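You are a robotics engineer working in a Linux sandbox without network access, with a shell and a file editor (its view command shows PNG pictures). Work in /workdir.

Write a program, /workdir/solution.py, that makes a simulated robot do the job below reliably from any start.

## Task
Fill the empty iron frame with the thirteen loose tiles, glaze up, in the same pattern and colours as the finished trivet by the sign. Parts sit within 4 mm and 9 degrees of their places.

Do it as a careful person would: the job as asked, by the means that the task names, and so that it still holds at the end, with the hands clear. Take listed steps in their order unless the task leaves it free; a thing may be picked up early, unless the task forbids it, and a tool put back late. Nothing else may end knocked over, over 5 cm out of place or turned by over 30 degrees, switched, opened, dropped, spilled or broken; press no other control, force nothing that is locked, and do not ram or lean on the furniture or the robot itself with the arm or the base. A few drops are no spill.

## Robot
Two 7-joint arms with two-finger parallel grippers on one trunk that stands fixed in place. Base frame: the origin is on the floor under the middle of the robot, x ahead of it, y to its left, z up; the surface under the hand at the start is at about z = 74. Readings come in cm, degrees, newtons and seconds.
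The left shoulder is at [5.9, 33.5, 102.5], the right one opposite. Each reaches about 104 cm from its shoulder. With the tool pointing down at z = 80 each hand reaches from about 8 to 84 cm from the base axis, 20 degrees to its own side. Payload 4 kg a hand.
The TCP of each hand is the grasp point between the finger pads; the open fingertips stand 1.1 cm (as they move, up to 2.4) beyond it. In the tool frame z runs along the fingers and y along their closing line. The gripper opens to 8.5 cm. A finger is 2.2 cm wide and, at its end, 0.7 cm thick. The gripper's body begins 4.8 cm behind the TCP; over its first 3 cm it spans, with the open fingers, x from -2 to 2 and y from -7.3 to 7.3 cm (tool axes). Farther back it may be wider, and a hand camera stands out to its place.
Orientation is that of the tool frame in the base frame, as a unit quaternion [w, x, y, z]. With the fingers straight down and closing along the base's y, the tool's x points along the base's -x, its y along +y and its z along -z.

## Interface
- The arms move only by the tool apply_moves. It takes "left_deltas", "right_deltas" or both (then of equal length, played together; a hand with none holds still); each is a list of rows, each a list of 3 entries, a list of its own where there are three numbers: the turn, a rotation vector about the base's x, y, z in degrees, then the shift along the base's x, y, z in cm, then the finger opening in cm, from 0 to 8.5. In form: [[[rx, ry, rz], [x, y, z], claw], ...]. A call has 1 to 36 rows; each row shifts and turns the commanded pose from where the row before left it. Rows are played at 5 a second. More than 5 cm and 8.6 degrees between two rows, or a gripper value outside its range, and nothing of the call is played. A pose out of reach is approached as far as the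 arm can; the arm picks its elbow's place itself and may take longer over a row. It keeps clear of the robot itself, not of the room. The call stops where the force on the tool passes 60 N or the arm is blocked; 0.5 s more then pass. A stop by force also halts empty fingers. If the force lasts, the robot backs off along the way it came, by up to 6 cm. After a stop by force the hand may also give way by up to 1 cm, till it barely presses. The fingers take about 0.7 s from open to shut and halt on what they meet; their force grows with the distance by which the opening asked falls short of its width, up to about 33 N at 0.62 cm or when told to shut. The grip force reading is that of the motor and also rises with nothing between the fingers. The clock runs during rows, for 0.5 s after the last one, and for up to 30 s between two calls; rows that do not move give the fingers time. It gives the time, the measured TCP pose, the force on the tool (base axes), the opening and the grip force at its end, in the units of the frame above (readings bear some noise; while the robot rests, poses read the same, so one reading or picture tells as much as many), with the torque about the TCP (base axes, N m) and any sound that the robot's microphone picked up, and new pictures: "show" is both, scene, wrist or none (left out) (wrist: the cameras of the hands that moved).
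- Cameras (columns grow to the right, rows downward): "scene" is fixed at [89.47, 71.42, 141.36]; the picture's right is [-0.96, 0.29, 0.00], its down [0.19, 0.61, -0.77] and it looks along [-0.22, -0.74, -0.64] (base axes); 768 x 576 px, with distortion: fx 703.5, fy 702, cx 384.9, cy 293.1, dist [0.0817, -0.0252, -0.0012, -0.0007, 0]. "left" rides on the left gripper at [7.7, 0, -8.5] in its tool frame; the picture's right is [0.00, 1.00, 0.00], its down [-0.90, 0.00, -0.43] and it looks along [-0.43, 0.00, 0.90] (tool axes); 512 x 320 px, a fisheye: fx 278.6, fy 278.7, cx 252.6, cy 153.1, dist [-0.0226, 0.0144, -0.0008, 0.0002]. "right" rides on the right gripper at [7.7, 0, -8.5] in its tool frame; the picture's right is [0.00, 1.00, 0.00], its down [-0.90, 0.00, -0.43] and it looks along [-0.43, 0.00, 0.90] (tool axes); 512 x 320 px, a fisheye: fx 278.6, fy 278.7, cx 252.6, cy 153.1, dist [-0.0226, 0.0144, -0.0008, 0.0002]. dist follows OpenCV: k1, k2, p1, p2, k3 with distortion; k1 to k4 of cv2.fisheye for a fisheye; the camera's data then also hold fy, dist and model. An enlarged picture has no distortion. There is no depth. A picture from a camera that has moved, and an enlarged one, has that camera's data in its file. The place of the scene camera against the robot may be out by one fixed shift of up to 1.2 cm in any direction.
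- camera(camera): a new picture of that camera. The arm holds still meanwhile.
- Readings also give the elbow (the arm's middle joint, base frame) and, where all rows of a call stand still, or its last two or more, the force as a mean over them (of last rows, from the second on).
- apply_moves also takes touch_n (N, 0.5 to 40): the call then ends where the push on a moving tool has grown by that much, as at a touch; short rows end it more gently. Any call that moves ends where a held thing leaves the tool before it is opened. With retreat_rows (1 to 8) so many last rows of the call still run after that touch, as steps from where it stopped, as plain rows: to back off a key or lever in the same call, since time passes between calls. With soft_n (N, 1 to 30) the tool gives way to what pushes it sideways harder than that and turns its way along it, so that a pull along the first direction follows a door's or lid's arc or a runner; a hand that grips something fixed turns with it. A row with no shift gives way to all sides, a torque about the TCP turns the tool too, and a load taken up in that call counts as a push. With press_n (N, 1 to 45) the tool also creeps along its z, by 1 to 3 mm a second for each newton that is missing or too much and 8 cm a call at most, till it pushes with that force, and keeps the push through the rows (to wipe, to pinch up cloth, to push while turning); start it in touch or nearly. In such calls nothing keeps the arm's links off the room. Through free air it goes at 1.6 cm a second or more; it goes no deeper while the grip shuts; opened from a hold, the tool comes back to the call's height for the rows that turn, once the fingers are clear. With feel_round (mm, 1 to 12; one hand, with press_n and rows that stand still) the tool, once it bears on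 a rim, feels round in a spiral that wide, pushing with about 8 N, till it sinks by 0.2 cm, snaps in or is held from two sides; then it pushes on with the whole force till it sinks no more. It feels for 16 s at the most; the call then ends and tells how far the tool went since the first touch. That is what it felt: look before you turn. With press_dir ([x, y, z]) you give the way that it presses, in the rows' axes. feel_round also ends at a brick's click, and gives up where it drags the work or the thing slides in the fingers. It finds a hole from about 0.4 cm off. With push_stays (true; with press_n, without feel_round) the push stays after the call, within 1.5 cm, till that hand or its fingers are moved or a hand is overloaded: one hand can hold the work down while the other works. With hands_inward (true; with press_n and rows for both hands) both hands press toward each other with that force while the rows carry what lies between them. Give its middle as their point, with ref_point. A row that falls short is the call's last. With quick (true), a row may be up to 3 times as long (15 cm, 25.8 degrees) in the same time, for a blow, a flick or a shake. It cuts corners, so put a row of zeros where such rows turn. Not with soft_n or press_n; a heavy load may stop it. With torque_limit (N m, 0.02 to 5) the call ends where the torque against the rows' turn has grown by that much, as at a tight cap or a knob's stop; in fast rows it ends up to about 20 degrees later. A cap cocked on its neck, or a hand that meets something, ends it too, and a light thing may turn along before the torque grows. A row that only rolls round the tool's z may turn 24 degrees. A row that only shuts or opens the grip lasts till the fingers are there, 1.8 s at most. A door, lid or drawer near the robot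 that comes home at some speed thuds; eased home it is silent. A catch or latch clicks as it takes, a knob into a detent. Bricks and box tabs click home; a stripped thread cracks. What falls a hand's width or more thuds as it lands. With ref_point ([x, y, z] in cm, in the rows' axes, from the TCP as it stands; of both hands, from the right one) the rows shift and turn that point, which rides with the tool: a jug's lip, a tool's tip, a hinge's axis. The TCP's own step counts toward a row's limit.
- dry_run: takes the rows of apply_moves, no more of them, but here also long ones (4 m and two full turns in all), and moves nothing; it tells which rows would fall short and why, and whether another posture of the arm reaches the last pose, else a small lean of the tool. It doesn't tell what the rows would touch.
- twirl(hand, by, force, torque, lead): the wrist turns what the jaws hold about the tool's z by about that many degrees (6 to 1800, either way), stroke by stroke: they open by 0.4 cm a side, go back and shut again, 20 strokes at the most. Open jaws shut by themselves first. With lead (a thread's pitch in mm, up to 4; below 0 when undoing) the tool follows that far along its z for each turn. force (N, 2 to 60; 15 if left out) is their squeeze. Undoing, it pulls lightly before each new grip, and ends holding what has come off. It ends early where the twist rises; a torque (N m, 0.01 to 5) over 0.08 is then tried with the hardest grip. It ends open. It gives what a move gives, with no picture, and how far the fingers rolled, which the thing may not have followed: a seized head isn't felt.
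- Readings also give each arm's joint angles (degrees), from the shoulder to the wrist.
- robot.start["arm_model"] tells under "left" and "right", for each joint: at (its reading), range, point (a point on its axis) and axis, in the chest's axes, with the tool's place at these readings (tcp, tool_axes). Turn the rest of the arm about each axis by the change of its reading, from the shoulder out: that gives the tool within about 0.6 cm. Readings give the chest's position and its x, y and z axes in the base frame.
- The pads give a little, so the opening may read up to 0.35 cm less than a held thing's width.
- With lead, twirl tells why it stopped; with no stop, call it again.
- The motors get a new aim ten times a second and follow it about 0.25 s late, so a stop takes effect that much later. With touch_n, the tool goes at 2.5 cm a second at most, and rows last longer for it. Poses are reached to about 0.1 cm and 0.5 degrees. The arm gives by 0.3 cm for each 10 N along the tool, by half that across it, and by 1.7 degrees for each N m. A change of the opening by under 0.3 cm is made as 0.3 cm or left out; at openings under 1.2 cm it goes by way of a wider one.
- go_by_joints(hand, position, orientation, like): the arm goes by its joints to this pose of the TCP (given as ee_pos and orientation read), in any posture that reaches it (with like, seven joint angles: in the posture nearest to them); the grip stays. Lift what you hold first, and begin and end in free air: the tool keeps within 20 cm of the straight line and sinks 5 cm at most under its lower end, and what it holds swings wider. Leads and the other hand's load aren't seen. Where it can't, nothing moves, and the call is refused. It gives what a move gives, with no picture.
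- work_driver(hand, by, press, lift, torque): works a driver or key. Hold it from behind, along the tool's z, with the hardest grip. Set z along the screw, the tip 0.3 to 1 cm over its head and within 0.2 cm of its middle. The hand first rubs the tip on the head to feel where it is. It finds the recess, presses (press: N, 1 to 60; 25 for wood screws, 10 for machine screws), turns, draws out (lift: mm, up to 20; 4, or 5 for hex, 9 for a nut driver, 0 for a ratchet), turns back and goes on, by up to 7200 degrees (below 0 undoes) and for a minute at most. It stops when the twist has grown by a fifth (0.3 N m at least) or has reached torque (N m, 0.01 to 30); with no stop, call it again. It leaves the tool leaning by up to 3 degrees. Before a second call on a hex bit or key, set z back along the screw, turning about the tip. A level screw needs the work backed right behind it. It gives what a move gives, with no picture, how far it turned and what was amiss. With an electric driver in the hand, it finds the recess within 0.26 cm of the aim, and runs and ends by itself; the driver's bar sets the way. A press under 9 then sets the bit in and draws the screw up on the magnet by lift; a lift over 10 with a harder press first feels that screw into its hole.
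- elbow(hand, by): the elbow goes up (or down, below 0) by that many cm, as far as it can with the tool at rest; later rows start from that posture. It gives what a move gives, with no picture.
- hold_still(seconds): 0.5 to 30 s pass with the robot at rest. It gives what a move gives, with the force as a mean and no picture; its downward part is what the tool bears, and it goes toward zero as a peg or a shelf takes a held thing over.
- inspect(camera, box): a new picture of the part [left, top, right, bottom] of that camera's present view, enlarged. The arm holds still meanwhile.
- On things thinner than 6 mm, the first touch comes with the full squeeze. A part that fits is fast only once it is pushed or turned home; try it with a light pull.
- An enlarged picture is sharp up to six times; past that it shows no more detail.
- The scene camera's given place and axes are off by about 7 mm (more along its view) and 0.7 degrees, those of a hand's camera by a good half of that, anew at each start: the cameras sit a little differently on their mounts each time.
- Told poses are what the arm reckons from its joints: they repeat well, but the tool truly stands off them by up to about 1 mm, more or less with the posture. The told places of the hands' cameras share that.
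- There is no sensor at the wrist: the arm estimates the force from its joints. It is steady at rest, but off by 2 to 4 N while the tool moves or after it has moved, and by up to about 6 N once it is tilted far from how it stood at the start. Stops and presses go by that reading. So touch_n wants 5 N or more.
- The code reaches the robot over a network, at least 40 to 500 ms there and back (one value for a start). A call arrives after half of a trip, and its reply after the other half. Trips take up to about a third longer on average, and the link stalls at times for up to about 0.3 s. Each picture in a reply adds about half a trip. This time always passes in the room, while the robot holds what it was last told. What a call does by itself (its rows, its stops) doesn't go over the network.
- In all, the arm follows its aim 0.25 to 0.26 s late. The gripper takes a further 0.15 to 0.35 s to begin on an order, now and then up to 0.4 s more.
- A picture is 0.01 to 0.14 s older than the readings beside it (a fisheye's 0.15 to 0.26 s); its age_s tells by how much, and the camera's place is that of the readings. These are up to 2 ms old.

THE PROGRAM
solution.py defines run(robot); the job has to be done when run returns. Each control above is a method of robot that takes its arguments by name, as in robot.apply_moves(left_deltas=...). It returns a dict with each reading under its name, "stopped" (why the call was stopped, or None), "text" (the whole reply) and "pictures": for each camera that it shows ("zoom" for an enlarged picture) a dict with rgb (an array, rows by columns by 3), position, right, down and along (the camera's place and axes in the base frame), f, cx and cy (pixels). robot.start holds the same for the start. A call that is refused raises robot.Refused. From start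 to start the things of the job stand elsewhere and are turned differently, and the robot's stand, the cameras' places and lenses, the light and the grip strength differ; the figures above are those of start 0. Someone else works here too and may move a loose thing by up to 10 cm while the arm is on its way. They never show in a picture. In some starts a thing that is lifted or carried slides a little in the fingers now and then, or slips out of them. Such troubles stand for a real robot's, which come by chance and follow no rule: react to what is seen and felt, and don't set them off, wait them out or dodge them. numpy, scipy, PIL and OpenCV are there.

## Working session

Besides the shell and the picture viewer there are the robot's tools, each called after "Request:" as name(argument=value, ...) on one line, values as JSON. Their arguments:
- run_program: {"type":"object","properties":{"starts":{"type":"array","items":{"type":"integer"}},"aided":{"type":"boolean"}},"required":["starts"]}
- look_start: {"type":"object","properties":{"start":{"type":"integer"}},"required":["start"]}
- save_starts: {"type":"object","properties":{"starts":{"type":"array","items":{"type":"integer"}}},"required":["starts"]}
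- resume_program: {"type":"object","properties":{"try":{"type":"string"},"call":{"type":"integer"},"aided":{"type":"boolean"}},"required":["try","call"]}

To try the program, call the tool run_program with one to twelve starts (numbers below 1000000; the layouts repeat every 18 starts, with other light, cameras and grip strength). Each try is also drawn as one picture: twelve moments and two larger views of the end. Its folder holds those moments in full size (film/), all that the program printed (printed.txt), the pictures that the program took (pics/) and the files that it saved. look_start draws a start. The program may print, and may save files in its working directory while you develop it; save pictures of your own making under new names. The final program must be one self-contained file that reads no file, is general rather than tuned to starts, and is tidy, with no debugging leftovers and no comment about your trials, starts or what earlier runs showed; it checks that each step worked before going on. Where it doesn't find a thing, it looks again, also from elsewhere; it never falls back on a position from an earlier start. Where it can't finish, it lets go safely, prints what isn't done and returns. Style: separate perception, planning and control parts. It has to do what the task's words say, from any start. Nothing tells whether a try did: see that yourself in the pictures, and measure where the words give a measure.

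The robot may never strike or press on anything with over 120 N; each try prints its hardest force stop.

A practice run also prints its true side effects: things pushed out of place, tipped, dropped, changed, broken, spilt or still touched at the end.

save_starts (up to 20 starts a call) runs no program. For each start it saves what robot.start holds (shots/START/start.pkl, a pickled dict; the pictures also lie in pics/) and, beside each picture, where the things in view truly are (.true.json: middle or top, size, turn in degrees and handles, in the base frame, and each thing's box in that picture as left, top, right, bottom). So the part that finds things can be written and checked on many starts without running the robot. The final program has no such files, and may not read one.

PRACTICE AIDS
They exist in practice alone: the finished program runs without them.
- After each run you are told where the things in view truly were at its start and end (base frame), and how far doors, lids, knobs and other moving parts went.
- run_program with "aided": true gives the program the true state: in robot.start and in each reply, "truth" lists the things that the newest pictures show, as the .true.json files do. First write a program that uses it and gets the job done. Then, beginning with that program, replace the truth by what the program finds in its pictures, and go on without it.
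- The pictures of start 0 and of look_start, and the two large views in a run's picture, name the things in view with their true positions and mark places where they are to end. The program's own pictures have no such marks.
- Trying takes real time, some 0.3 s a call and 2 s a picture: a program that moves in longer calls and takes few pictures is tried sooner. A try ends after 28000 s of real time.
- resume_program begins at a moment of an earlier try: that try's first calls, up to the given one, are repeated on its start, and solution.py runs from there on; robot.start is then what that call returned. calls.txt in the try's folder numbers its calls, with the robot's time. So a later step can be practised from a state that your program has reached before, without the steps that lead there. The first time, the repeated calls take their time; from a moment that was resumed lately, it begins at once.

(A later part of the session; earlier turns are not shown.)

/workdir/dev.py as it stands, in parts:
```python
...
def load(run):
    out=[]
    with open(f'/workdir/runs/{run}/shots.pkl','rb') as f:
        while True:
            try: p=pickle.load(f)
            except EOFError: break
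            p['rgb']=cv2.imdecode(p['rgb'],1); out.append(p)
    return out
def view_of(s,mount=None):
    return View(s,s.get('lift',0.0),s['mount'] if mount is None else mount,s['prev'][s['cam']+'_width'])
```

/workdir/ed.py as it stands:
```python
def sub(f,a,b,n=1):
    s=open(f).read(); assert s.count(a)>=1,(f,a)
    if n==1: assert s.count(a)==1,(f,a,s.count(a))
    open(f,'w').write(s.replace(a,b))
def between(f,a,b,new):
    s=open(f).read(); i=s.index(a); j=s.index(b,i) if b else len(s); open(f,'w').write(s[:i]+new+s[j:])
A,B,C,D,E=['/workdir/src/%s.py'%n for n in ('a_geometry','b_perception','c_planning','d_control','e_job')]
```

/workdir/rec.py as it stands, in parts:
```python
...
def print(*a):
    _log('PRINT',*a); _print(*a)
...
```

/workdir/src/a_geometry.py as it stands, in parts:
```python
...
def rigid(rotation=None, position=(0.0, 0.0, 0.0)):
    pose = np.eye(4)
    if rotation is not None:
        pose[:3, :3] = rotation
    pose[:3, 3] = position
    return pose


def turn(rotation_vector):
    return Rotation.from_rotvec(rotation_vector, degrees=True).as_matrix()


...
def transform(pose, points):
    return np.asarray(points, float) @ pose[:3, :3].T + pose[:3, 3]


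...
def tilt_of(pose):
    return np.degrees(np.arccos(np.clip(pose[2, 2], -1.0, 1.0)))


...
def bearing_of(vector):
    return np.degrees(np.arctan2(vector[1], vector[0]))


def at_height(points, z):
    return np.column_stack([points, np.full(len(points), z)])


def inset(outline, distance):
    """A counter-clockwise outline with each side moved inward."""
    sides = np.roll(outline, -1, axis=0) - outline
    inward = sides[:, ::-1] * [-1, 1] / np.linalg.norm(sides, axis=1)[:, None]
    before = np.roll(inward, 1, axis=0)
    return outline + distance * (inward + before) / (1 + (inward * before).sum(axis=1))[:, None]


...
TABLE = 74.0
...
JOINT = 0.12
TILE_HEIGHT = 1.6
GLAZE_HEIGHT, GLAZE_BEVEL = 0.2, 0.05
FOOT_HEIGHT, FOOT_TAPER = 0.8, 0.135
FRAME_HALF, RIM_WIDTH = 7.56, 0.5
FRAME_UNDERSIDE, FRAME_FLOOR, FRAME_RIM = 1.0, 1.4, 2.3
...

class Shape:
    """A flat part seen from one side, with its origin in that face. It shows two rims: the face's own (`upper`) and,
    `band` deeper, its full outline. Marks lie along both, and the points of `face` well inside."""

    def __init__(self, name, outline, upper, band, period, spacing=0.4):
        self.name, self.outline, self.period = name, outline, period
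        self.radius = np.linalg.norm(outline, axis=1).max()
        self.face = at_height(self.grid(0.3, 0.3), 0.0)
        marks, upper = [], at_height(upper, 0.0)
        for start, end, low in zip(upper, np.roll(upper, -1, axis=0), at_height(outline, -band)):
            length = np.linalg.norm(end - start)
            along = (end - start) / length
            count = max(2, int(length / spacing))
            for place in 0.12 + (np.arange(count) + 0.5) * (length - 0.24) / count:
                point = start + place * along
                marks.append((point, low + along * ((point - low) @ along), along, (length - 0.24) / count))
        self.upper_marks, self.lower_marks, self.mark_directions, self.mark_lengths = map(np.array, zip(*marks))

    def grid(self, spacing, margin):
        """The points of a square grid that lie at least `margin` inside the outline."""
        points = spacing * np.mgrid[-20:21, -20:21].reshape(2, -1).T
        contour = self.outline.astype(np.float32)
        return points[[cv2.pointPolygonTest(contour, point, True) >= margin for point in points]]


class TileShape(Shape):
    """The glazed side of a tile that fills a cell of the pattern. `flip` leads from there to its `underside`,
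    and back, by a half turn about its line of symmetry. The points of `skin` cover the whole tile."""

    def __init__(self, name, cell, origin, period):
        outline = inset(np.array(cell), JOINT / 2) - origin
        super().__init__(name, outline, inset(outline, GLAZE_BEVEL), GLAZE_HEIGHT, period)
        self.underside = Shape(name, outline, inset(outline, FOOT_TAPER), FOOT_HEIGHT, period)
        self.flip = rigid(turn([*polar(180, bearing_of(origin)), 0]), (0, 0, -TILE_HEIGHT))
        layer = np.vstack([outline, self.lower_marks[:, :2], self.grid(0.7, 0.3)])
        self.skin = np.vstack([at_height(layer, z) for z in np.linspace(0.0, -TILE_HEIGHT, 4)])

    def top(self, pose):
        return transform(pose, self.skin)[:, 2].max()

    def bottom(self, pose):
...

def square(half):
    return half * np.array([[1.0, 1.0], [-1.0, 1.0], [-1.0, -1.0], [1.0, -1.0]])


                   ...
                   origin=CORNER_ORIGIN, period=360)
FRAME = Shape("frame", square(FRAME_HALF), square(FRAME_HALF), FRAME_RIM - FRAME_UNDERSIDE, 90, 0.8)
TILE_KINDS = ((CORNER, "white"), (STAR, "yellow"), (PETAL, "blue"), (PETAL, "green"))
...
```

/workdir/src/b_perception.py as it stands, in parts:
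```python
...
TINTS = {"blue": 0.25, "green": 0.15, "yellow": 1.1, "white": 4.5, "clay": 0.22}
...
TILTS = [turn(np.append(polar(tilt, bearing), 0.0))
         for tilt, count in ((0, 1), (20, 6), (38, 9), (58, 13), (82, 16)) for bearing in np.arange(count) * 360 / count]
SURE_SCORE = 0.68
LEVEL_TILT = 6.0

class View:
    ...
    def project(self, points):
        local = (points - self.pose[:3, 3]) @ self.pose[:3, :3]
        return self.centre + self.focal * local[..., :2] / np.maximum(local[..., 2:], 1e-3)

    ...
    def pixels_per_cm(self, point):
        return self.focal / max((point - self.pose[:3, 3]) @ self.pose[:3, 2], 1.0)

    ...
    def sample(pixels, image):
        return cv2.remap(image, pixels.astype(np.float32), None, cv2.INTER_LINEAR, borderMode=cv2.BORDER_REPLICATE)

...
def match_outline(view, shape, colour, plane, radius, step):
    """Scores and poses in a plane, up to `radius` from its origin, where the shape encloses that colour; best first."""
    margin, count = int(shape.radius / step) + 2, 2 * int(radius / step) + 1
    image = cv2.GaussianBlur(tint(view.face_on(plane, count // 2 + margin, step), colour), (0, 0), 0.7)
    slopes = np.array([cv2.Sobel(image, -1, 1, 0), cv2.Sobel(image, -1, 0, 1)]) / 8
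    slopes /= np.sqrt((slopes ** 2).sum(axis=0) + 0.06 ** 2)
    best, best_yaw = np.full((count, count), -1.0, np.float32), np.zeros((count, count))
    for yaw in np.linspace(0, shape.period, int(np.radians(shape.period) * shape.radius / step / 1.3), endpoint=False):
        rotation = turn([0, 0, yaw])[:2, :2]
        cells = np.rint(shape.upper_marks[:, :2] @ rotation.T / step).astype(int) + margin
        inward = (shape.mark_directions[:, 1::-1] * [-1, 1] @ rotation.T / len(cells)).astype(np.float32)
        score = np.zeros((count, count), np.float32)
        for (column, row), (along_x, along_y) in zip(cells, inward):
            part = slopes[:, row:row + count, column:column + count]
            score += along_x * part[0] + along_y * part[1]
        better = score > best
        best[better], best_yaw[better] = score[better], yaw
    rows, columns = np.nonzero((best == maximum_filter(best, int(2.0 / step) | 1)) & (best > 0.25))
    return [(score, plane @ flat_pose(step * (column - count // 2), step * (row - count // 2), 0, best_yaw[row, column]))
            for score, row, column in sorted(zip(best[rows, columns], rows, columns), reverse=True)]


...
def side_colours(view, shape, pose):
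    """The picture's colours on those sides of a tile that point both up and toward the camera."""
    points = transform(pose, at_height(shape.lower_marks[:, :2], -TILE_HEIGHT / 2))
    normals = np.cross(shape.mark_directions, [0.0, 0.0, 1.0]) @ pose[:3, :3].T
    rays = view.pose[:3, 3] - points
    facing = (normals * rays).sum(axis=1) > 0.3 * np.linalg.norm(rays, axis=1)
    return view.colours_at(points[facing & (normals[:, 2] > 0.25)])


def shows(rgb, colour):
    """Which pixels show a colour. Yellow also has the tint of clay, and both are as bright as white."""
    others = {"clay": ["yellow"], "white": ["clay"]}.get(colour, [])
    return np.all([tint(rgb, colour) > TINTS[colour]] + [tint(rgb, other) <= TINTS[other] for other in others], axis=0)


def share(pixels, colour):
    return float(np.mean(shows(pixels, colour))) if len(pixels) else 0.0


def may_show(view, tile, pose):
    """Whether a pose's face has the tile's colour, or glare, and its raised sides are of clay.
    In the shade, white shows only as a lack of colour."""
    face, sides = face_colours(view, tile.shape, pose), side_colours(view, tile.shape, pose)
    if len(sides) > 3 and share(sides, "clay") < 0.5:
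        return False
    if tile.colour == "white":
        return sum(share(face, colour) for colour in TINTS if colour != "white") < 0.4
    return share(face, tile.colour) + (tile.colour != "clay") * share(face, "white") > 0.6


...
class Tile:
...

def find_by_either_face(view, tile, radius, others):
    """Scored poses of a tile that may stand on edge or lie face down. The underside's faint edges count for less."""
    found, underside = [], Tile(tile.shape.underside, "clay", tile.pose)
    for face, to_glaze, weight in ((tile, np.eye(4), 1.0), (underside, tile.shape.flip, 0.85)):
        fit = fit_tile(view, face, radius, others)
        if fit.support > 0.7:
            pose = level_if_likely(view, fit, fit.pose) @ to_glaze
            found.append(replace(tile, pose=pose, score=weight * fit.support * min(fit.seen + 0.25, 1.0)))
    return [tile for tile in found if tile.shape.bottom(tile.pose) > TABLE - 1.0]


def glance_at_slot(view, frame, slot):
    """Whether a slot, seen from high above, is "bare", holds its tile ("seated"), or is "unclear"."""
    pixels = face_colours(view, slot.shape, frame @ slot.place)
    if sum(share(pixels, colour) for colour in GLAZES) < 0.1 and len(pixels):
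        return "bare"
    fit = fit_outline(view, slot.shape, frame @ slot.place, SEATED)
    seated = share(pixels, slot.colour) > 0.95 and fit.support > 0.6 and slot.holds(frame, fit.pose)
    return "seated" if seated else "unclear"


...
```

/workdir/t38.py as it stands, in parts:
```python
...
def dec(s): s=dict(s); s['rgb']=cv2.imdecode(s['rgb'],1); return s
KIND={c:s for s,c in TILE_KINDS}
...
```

```bash
cd /workdir && python3 - <<'EOF'
from ed import *
sub(A,"FOOT_HEIGHT, FOOT_TAPER = 0.8, 0.135\n","")
between(A,"class Shape:","def square(",'''class Shape:
    """A flat part with its origin in its top face. From above it shows two rims: that face's own, `bevel` inside the
    outline, and the full outline `band` deeper. Marks lie along both, and the points of `face` well inside."""

    def __init__(self, name, outline, bevel, band, period, spacing=0.4):
        self.name, self.outline, self.period = name, outline, period
        self.radius = np.linalg.norm(outline, axis=1).max()
        self.face = at_height(self.grid(0.3, 0.3), 0.0)
        marks, upper = [], at_height(inset(outline, bevel), 0.0)
        for start, end, low in zip(upper, np.roll(upper, -1, axis=0), at_height(outline, -band)):
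            length = np.linalg.norm(end - start)
            along = (end - start) / length
            count = max(2, int(length / spacing))
            for place in 0.12 + (np.arange(count) + 0.5) * (length - 0.24) / count:
                point = start + place * along
                marks.append((point, low + along * ((point - low) @ along), along, (length - 0.24) / count))
        self.upper_marks, self.lower_marks, self.mark_directions, self.mark_lengths = map(np.array, zip(*marks))
        self.mark_normals = np.cross(self.mark_directions, [0.0, 0.0, 1.0])

    def depth_of(self, points):
        """How far points lie inside the outline."""
        contour = self.outline.astype(np.float32)
        return np.array([cv2.pointPolygonTest(contour, point, True) for point in points[:, :2].tolist()])

    def grid(self, spacing, margin):
        """The points of a square grid that lie at least `margin` inside the outline."""
        points = spacing * np.mgrid[-20:21, -20:21].reshape(2, -1).T
        return points[self.depth_of(points) >= margin]


class TileShape(Shape):
    """The tile that fills a cell of the pattern, glaze up. The points of `skin` cover the whole of it."""

    def __init__(self, name, cell, origin, period):
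        super().__init__(name, inset(np.array(cell), JOINT / 2) - origin, GLAZE_BEVEL, GLAZE_HEIGHT, period)
        self.middle = np.append(self.face[:, :2].mean(axis=0), -TILE_HEIGHT / 2)
        layer = np.vstack([self.outline, self.lower_marks[:, :2], self.grid(0.7, 0.3)])
        self.skin = np.vstack([at_height(layer, z) for z in np.linspace(0.0, -TILE_HEIGHT, 4)])

    def top(self, pose):
        return transform(pose, self.skin)[:, 2].max()

    def bottom(self, pose):
        return transform(pose, self.skin)[:, 2].min()

    def facets(self, spacing):
        """The surface in small pieces: their points, their normals scaled by their areas, and which are glazed."""
        face, rim = self.grid(spacing, 0.1), Shape(self.name, self.outline, 0.08, 0.0, self.period, spacing)
        face_normals = np.tile([0.0, 0.0, cv2.contourArea(self.outline.astype(np.float32)) / len(face)], (len(face), 1))
        depths, step = np.linspace(GLAZE_HEIGHT, TILE_HEIGHT, round(TILE_HEIGHT / spacing), endpoint=False, retstep=True)
        points = [at_height(face, 0.0), at_height(face, -TILE_HEIGHT)]
        points += [rim.upper_marks - [0.0, 0.0, depth + step / 2] for depth in depths]
        normals = np.vstack([face_normals, -face_normals] + [rim.mark_normals * rim.mark_lengths[:, None] * step] * len(depths))
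        return np.vstack(points), normals, np.arange(len(normals)) < len(face)


''')
sub(A,'Shape("frame", square(FRAME_HALF), square(FRAME_HALF), FRAME_RIM','Shape("frame", square(FRAME_HALF), 0.0, FRAME_RIM')
sub(B,"((0, 1), (20, 6), (38, 9), (58, 13), (82, 16))","((0, 1), (20, 6), (38, 9), (58, 13))")
sub(B,"np.cross(shape.mark_directions, [0.0, 0.0, 1.0]) @","shape.mark_normals @")
sub(B,'''(tile.colour != "clay") * share(face, "white")''','share(face, "white")')
sub(B,"inward = (shape.mark_directions[:, 1::-1] * [-1, 1] @ rotation.T / len(cells))","inward = (-shape.mark_normals[:, :2] @ rotation.T / len(cells))")
between(B,"def find_by_either_face","def glance_at_slot",'''def evidence(view, colour, blur):
    """Two pictures that tell how well each pixel would suit a tile's clay and its glaze, from -1 to 1.
    Only clay counts in a pose's favour, as other tiles show much glaze; deep shade doesn't count at all."""
    rgb = cv2.GaussianBlur(view.rgb, (0, 0), 1.0)
    lit, clay = rgb.max(axis=2) > 0.4 * np.median(rgb), shows(rgb, "clay")
    foreign = np.any([shows(rgb, other) for other in TINTS if other not in (colour, "white")], axis=0)
    dull = lit & ~shows(rgb, colour) & (colour != "white")
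    pictures = np.dstack([lit * np.where(clay, 1.0, -1.0), -np.maximum(foreign, 0.5 * dull)])
    return cv2.GaussianBlur(pictures.astype(np.float32), (0, 0), blur)


def match_solid(views, tile):
    """Search all ways in which a tile may lie near a place for the one that best explains the clay in several views.
    Gives the tile, scored by the share of its clay that shows, and the area of that clay."""
    shape, place, random = tile.shape, tile.pose[:3, 3], np.random.default_rng(0)
    rotations = Rotation.random(SOLID_SEARCH[0][0], random).as_matrix()
    middles = place + random.uniform(-1.0, 1.0, (len(rotations), 3)) * [1.5, 1.5, 2.0]
    scores = np.zeros(len(rotations))
    for count, steps, size, spacing in SOLID_SEARCH:
        points, normals, glazed = shape.facets(spacing)
        pictures = [evidence(view, tile.colour, (size / 2 + 0.03) * view.pixels_per_cm(place)) for view in views]
        best = np.argsort(-scores)[:count]
        rotations, middles, scores, totals = rotations[best], middles[best], np.full(count, -np.inf), np.zeros(count)
        for step in range(steps):
            tried_rotations = turn(random.normal(size=(count, 3)) * 14 * size * (step > 0)) @ rotations
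            tried_middles = middles + random.normal(size=(count, 3)) * size / 2 * (step > 0)
            placed = (points - shape.middle) @ tried_rotations.transpose(0, 2, 1) + tried_middles[:, None]
            score = -20.0 * (np.maximum(TABLE - placed[..., 2].min(axis=1), 0.0)
                             + np.maximum(np.linalg.norm((tried_middles - place)[:, :2], axis=1) - 3.0, 0.0))
            total = np.zeros(count)
            for view, picture in zip(views, pictures):
                way = (view.pose[:3, 3] - place) / np.linalg.norm(view.pose[:3, 3] - place)
                areas = np.maximum(way @ tried_rotations @ normals.T, 0.0) / len(views)
                values = view.sample(view.project(placed), picture)
                score += (areas * np.where(glazed, values[..., 1], values[..., 0])).sum(axis=1)
                total += areas[:, ~glazed].sum(axis=1)
            better = score > scores
            for kept, tried in ((rotations, tried_rotations), (middles, tried_middles), (scores, score), (totals, total)):
                kept[better] = tried[better]
    best = scores.argmax()
    pose = rigid(rotations[best], middles[best] - rotations[best] @ shape.middle)
    return replace(tile, pose=pose, score=scores[best] / totals[best]), scores[best]


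''')
sub(B,"SURE_SCORE = 0.68\n","""# Stages of the search for a tile in any pose: how many poses are kept, their steps, the steps' size and the facets'.
SOLID_SEARCH = ((3000, 6, 0.8, 0.8), (600, 20, 0.5, 0.8), (100, 60, 0.25, 0.55), (12, 150, 0.08, 0.3))
SURE_SCORE = 0.68
""")
EOF
cat > t45.py <<'EOF'
from t38 import *
G=pickle.load(open('tmp/groups.pkl','rb'))
for i in [int(a) for a in sys.argv[1:]]:
    g=G[i]; t=g['truth']; colour={'corner':'white','star':'yellow'}.get(t['name'].split()[0],t['name'].split()[0]) if t else 'blue'
    views=[view_of(dec(s)) for s in g['shots'][:6]]; sh=KIND[colour]; t0=time.time()
    r,s=match_solid(views,Tile(sh,colour,rigid(None,g['place']))); pose=r.pose
    c=transform(pose,np.append((sh.outline.max(0)+sh.outline.min(0))/2,-.8))
    txt=' | %s t%.0f y%.0f s%.1f r%.2f'%((c-t['centre'] if t else c).round(1),tilt_of(pose),bearing_of(pose[:,0]),s,r.score); dt=time.time()-t0
    for c2 in ('white','yellow','green'):
        if KIND[c2] is not sh and len(views)>3: r2,s2=match_solid(views,Tile(KIND[c2],c2,rigid(None,g['place']))); txt+=' | %s s%.1f r%.2f'%(c2,s2,r2.score)
    print(i,colour,len(views),t and (t['tilt'],t['yaw']),txt,'%.0fs'%dt,flush=True)
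EOF
export OMP_NUM_THREADS=1; (timeout 560 python3 t45.py 0 1 2 3 4 5 7 8 9 10 11 12 13 14 15 > tmp/a.txt 2>&1 &) ; timeout 560 python3 t45.py 16 17 18 19 20 21 22 23 25 > tmp/b.txt 2>&1; sleep 20; cat tmp/a.txt tmp/b.txt
```

```text
0 green 2 (90, 58.0)  | [ 0. -0. -0.] t91 y58 s4.2 r0.86 2s
1 white 3 (157, -7.0)  | [-0.   0.2 -0.1] t160 y-7 s19.3 r0.97 4s
2 white 3 (158, -9.0)  | [ 0.1  0.2 -0.1] t161 y-10 s19.8 r0.99 4s
3 white 3 (90, 172.0)  | [-0.   0.2 -0. ] t90 y74 s9.5 r0.91 5s
4 green 2 (77, -3.0)  | [-0.1 -0.1  0.1] t77 y-3 s3.3 r0.76 1s
5 blue 2 (90, 33.0)  | [-0.1 -0.1  0.1] t92 y38 s3.3 r0.76 2s
7 green 4 (90, 29.0)  | [-0.   0.   0.1] t93 y30 s5.1 r0.84 | white s2.5 r0.16 | yellow s1.6 r0.16 3s
8 blue 2 (90, 2.0)  | [ 0.2 -0.   0.2] t98 y2 s4.9 r0.88 2s
9 white 6 (180, 4.0)  | [-0.2  0.1  0.2] t178 y5 s19.6 r0.93 | yellow s9.0 r0.51 | green s9.1 r0.77 8s
10 blue 6 None  | [63.1 17.5 75.7] t124 y12 s3.8 r0.42 | white s5.5 r0.36 | yellow s2.2 r0.18 5s
11 white 6 (90, -98.0)  | [-0.2 -0.1 -0.1] t90 y-98 s10.3 r0.80 | yellow s3.7 r0.39 | green s4.3 r0.60 8s
12 blue 5 (180, 22.0)  | [0.1 0.1 0. ] t180 y23 s10.8 r0.92 | white s1.1 r0.07 | yellow s5.7 r0.33 5s
13 blue 2 (90, -4.0)  | [-0.1 -0.   0.2] t93 y-8 s3.6 r0.84 2s
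14 white 5 (77, 37.0)  | [0.  0.1 0.1] t76 y37 s7.7 r0.75 | yellow s0.6 r0.06 | green s2.1 r0.27 6s
15 white 4 (77, -32.0)  | [-0.   0.2 -0. ] t77 y-36 s7.4 r0.84 | yellow s2.1 r0.26 | green s3.5 r0.65 5s
16 yellow 6 (153, -7.0)  | [ 0.1  0.1 -0. ] t158 y-145 s15.4 r0.95 | white s12.0 r0.58 | green s11.8 r0.99 7s
17 green 6 (180, 7.0)  | [ 0.1 -0.1  0. ] t179 y8 s11.2 r0.95 | white s2.6 r0.16 | yellow s6.5 r0.37 5s
18 blue 6 (90, 82.0)  | [ 0.  -0.  -0.1] t163 y82 s7.8 r0.65 | white s8.1 r0.39 | yellow s6.5 r0.39 5s
19 blue 6 (77, 110.0)  | [-0.1 -0.1 -0.1] t163 y106 s6.5 r0.55 | white s6.5 r0.31 | yellow s5.7 r0.35 5s
20 blue 6 (180, -60.0)  | [0.2 0.1 0. ] t179 y-59 s10.9 r0.93 | white s2.3 r0.14 | yellow s6.6 r0.38 5s
21 blue 4 (90, -60.0)  | [0.2 0.2 0.1] t89 y-59 s4.9 r0.87 | white s-0.9 r-0.11 | yellow s-0.2 r-0.02 4s
22 white 6 (180, -103.0)  | [0.  0.2 0.5] t173 y-101 s18.2 r0.90 | yellow s8.4 r0.48 | green s9.1 r0.77 7s
23 yellow 6 (180, -162.0)  | [0.1 0.1 0. ] t180 y-162 s16.1 r0.93 | white s9.2 r0.53 | green s11.7 r0.99 7s
25 yellow 2 (180, 144.0)  | [ 0.2  0.3 -0.1] t159 y-123 s17.0 r0.93 2s
```

```bash
cd /workdir && wc -l src/*.py && cat src/a_geometry.py
```

```text
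  250 src/a_geometry.py
  498 src/b_perception.py
  307 src/c_planning.py
  125 src/d_control.py
  407 src/e_job.py
 1587 total
"""Fill the empty iron frame with the thirteen loose tiles, in the pattern of the finished trivet.

Lengths are in cm and angles in degrees. A pose is a 4 x 4 matrix in the base frame.
The file has five parts: geometry, perception, planning, control and the job itself.
"""
import collections
import contextlib
import functools
import itertools
from dataclasses import dataclass, field, replace

import cv2
import numpy as np
from scipy.ndimage import gaussian_filter1d, maximum_filter, maximum_filter1d
from scipy.optimize import least_squares, linear_sum_assignment
from scipy.spatial.transform import Rotation

# ======================================================================================
# Geometry: poses, the parts and the hand
# ======================================================================================


def rigid(rotation=None, position=(0.0, 0.0, 0.0)):
    pose = np.eye(4)
    if rotation is not None:
        pose[:3, :3] = rotation
    pose[:3, 3] = position
    return pose


def turn(rotation_vector):
    return Rotation.from_rotvec(rotation_vector, degrees=True).as_matrix()


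def turn_vector(rotation):
    return Rotation.from_matrix(rotation).as_rotvec(degrees=True)


def flat_pose(x, y, z, yaw):
    return rigid(turn([0, 0, yaw]), (x, y, z))


def shifted(pose, shift):
    return rigid(pose[:3, :3], pose[:3, 3] + shift)


def raised(pose, height):
    return shifted(pose, [0.0, 0.0, height])


def transform(pose, points):
    return np.asarray(points, float) @ pose[:3, :3].T + pose[:3, 3]


def yaw_of(pose):
    return np.degrees(np.arctan2(pose[1, 0] - pose[0, 1], pose[0, 0] + pose[1, 1]))


def tilt_of(pose):
    return np.degrees(np.arccos(np.clip(pose[2, 2], -1.0, 1.0)))


def levelled(pose, z):
    return flat_pose(pose[0, 3], pose[1, 3], z, yaw_of(pose))


def wrap(angle, period=360.0):
    return (angle + period / 2) % period - period / 2


def apart(pose, other):
    """Horizontal distance between two poses."""
    return float(np.linalg.norm(pose[:2, 3] - other[:2, 3]))


def polar(radius, angle):
    return radius * np.array([np.cos(np.radians(angle)), np.sin(np.radians(angle))])


def bearing_of(vector):
    return np.degrees(np.arctan2(vector[1], vector[0]))


def at_height(points, z):
    return np.column_stack([points, np.full(len(points), z)])


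def inset(outline, distance):
    """A counter-clockwise outline with each side moved inward."""
    sides = np.roll(outline, -1, axis=0) - outline
    inward = sides[:, ::-1] * [-1, 1] / np.linalg.norm(sides, axis=1)[:, None]
    before = np.roll(inward, 1, axis=0)
    return outline + distance * (inward + before) / (1 + (inward * before).sum(axis=1))[:, None]


# Each arm shifts its readings so that the table, which it finds by touch, lies at this height.
TABLE = 74.0

# The pattern is an eight-fold rosette in a square. Heights count from the table.
PATTERN_HALF = 7.0
STAR_RADIUS = 2.8
JOINT = 0.12
TILE_HEIGHT = 1.6
GLAZE_HEIGHT, GLAZE_BEVEL = 0.2, 0.05
FRAME_HALF, RIM_WIDTH = 7.56, 0.5
FRAME_UNDERSIDE, FRAME_FLOOR, FRAME_RIM = 1.0, 1.4, 2.3
MOSAIC_TOP = FRAME_FLOOR + TILE_HEIGHT


class Shape:
    """A flat part with its origin in its top face. From above it shows two rims: that face's own, `bevel` inside the
    outline, and the full outline `band` deeper. Marks lie along both, and the points of `face` well inside."""

    def __init__(self, name, outline, bevel, band, period, spacing=0.4):
        self.name, self.outline, self.period = name, outline, period
        self.radius = np.linalg.norm(outline, axis=1).max()
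        self.face = at_height(self.grid(0.3, 0.3), 0.0)
        marks, upper = [], at_height(inset(outline, bevel), 0.0)
        for start, end, low in zip(upper, np.roll(upper, -1, axis=0), at_height(outline, -band)):
            length = np.linalg.norm(end - start)
            along = (end - start) / length
            count = max(2, int(length / spacing))
            for place in 0.12 + (np.arange(count) + 0.5) * (length - 0.24) / count:
                point = start + place * along
                marks.append((point, low + along * ((point - low) @ along), along, (length - 0.24) / count))
        self.upper_marks, self.lower_marks, self.mark_directions, self.mark_lengths = map(np.array, zip(*marks))
        self.mark_normals = np.cross(self.mark_directions, [0.0, 0.0, 1.0])

    def depth_of(self, points):
        """How far points lie inside the outline."""
        contour = self.outline.astype(np.float32)
        return np.array([cv2.pointPolygonTest(contour, point, True) for point in points[:, :2].tolist()])

    def grid(self, spacing, margin):
        """The points of a square grid that lie at least `margin` inside the outline."""
        points = spacing * np.mgrid[-20:21, -20:21].reshape(2, -1).T
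        return points[self.depth_of(points) >= margin]


class TileShape(Shape):
    """The tile that fills a cell of the pattern, glaze up. The points of `skin` cover the whole of it."""

    def __init__(self, name, cell, origin, period):
        super().__init__(name, inset(np.array(cell), JOINT / 2) - origin, GLAZE_BEVEL, GLAZE_HEIGHT, period)
        self.middle = np.append(self.face[:, :2].mean(axis=0), -TILE_HEIGHT / 2)
        layer = np.vstack([self.outline, self.lower_marks[:, :2], self.grid(0.7, 0.3)])
        self.skin = np.vstack([at_height(layer, z) for z in np.linspace(0.0, -TILE_HEIGHT, 4)])

    def top(self, pose):
        return transform(pose, self.skin)[:, 2].max()

    def bottom(self, pose):
        return transform(pose, self.skin)[:, 2].min()

    def facets(self, spacing):
        """The surface in small pieces: their points, their normals scaled by their areas, and which are glazed."""
        face, rim = self.grid(spacing, 0.1), Shape(self.name, self.outline, 0.08, 0.0, self.period, spacing)
        face_normals = np.tile([0.0, 0.0, cv2.contourArea(self.outline.astype(np.float32)) / len(face)], (len(face), 1))
        depths, step = np.linspace(GLAZE_HEIGHT, TILE_HEIGHT, round(TILE_HEIGHT / spacing), endpoint=False, retstep=True)
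        points = [at_height(face, 0.0), at_height(face, -TILE_HEIGHT)]
        points += [rim.upper_marks - [0.0, 0.0, depth + step / 2] for depth in depths]
        normals = np.vstack([face_normals, -face_normals] + [rim.mark_normals * rim.mark_lengths[:, None] * step] * len(depths))
        return np.vstack(points), normals, np.arange(len(normals)) < len(face)


def square(half):
    return half * np.array([[1.0, 1.0], [-1.0, 1.0], [-1.0, -1.0], [1.0, -1.0]])


NOTCH_RATIO = np.cos(np.pi / 4) / np.cos(np.pi / 8)
PETAL_ORIGIN, CORNER_ORIGIN = np.array([4.45, 0.0]), np.array([4.8, 4.8])
STAR = TileShape("star", [polar(STAR_RADIUS * (1 if k % 2 else NOTCH_RATIO), 22.5 * k) for k in range(16)],
                 origin=(0.0, 0.0), period=45)
PETAL = TileShape("petal", [polar(STAR_RADIUS * NOTCH_RATIO, 0), polar(STAR_RADIUS, -22.5),
                            polar(PATTERN_HALF * NOTCH_RATIO, -22.5), polar(PATTERN_HALF, 0),
                            polar(PATTERN_HALF * NOTCH_RATIO, 22.5), polar(STAR_RADIUS, 22.5)],
                  origin=PETAL_ORIGIN, period=360)
CORNER = TileShape("corner", [(PATTERN_HALF, PATTERN_HALF), polar(PATTERN_HALF, 90),
                              polar(PATTERN_HALF * NOTCH_RATIO, 67.5), polar(PATTERN_HALF, 45),
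                              polar(PATTERN_HALF * NOTCH_RATIO, 22.5), polar(PATTERN_HALF, 0)],
                   origin=CORNER_ORIGIN, period=360)
FRAME = Shape("frame", square(FRAME_HALF), 0.0, FRAME_RIM - FRAME_UNDERSIDE, 90, 0.8)
TILE_KINDS = ((CORNER, "white"), (STAR, "yellow"), (PETAL, "blue"), (PETAL, "green"))


def place_in_frame(origin, yaw):
    return flat_pose(0, 0, MOSAIC_TOP - FRAME_RIM, yaw) @ flat_pose(*origin, 0, 0)


def within_frame(frame, pose, margin=0.0):
    """Whether a pose lies over a frame."""
    return np.abs(transform(np.linalg.inv(frame), pose[:3, 3])[:2]).max() < FRAME_HALF + margin


def alike(shape, pose, other):
    """Of the poses in which a shape looks as it does in `pose`, the one nearest to `other`."""
    yaw = yaw_of(np.linalg.inv(pose) @ other)
    return pose @ flat_pose(0, 0, 0, yaw - wrap(yaw, shape.period))


PAD_HALF = 1.1
CAMERA_IN_TOOL = rigid(turn([0, -25.45, 0]) @ turn([0, 0, 90]), (7.7, 0.0, -8.5))


def fingertip_depth(opening):
    """How far the fingertips stand beyond the TCP."""
    return float(np.interp(opening, [0, 2, 3, 4, 5, 6, 8.5], [2.37, 2.36, 2.33, 2.22, 2.08, 1.87, 1.05]))


def tool_rotation(heading, lean, roll=0.0):
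    """Fingers down; `heading` is the camera's side, toward which they lean. Their closing line dips by `roll`."""
    return Rotation.from_euler("ZXY", [heading, roll + 180, lean], degrees=True).as_matrix()


def tool_for_eye(eye, heading, lean):
    """The pose of the tool that puts its camera at a point."""
    rotation = tool_rotation(heading, lean)
    return rigid(rotation, np.asarray(eye) - rotation @ CAMERA_IN_TOOL[:3, 3])


def heading_of(tool):
    return wrap(bearing_of(tool[:, 1]) + 90)


def eased(tool):
    """The tool without any roll or backward lean, which both strain the wrist."""
    lean = np.degrees(np.arctan2(tool[2, 0], -tool[2, 2]))
    return rigid(tool_rotation(heading_of(tool), max(lean, 0.0)), tool[:3, 3])


def backed_off(tool, distance):
    """The tool moved as steeply up as it can without a shift along its closing line."""
    way = np.array([0.0, 0.0, 1.0]) - tool[2, 1] * tool[:3, 1]
    return shifted(tool, distance * way / np.linalg.norm(way))


def hand_boxes(opening):
    """Boxes (low corner, high corner) in the tool frame that hold the gripper's body, its camera and its fingers."""
    tip, gap = fingertip_depth(opening), opening / 2
    boxes = [((-3.8, -4.3, -14.0), (3.8, 4.3, -6.5)), ((-2.0, -7.3, -9.0), (2.0, 7.3, -4.8)),
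             ((-6.7, -3.0, -14.0), (-3.8, 3.0, -8.8)), ((6.0, -3.0, -14.0), (10.5, 3.0, -6.5))]
    for x, inner, outer, near, far in ((1.15, gap + 0.05, gap + 0.8, tip - 4.0, tip),
                                       (1.2, gap + 0.6, gap + 1.4, tip - 4.0, tip - 1.3),
                                       (1.5, gap + 0.05, gap + 1.7, -7.0, tip - 3.5),
                                       (2.0, min(gap, 0.6 * gap + 0.6), gap + 2.9, -7.0, tip - 4.7),
                                       (1.6, gap + 2.0, min(gap + 5.0, 7.3), -7.0, tip - 5.6)):
        boxes += [((-x, inner, near), (x, outer, far)), ((-x, -outer, near), (x, -inner, far))]
    return np.array(boxes)
```

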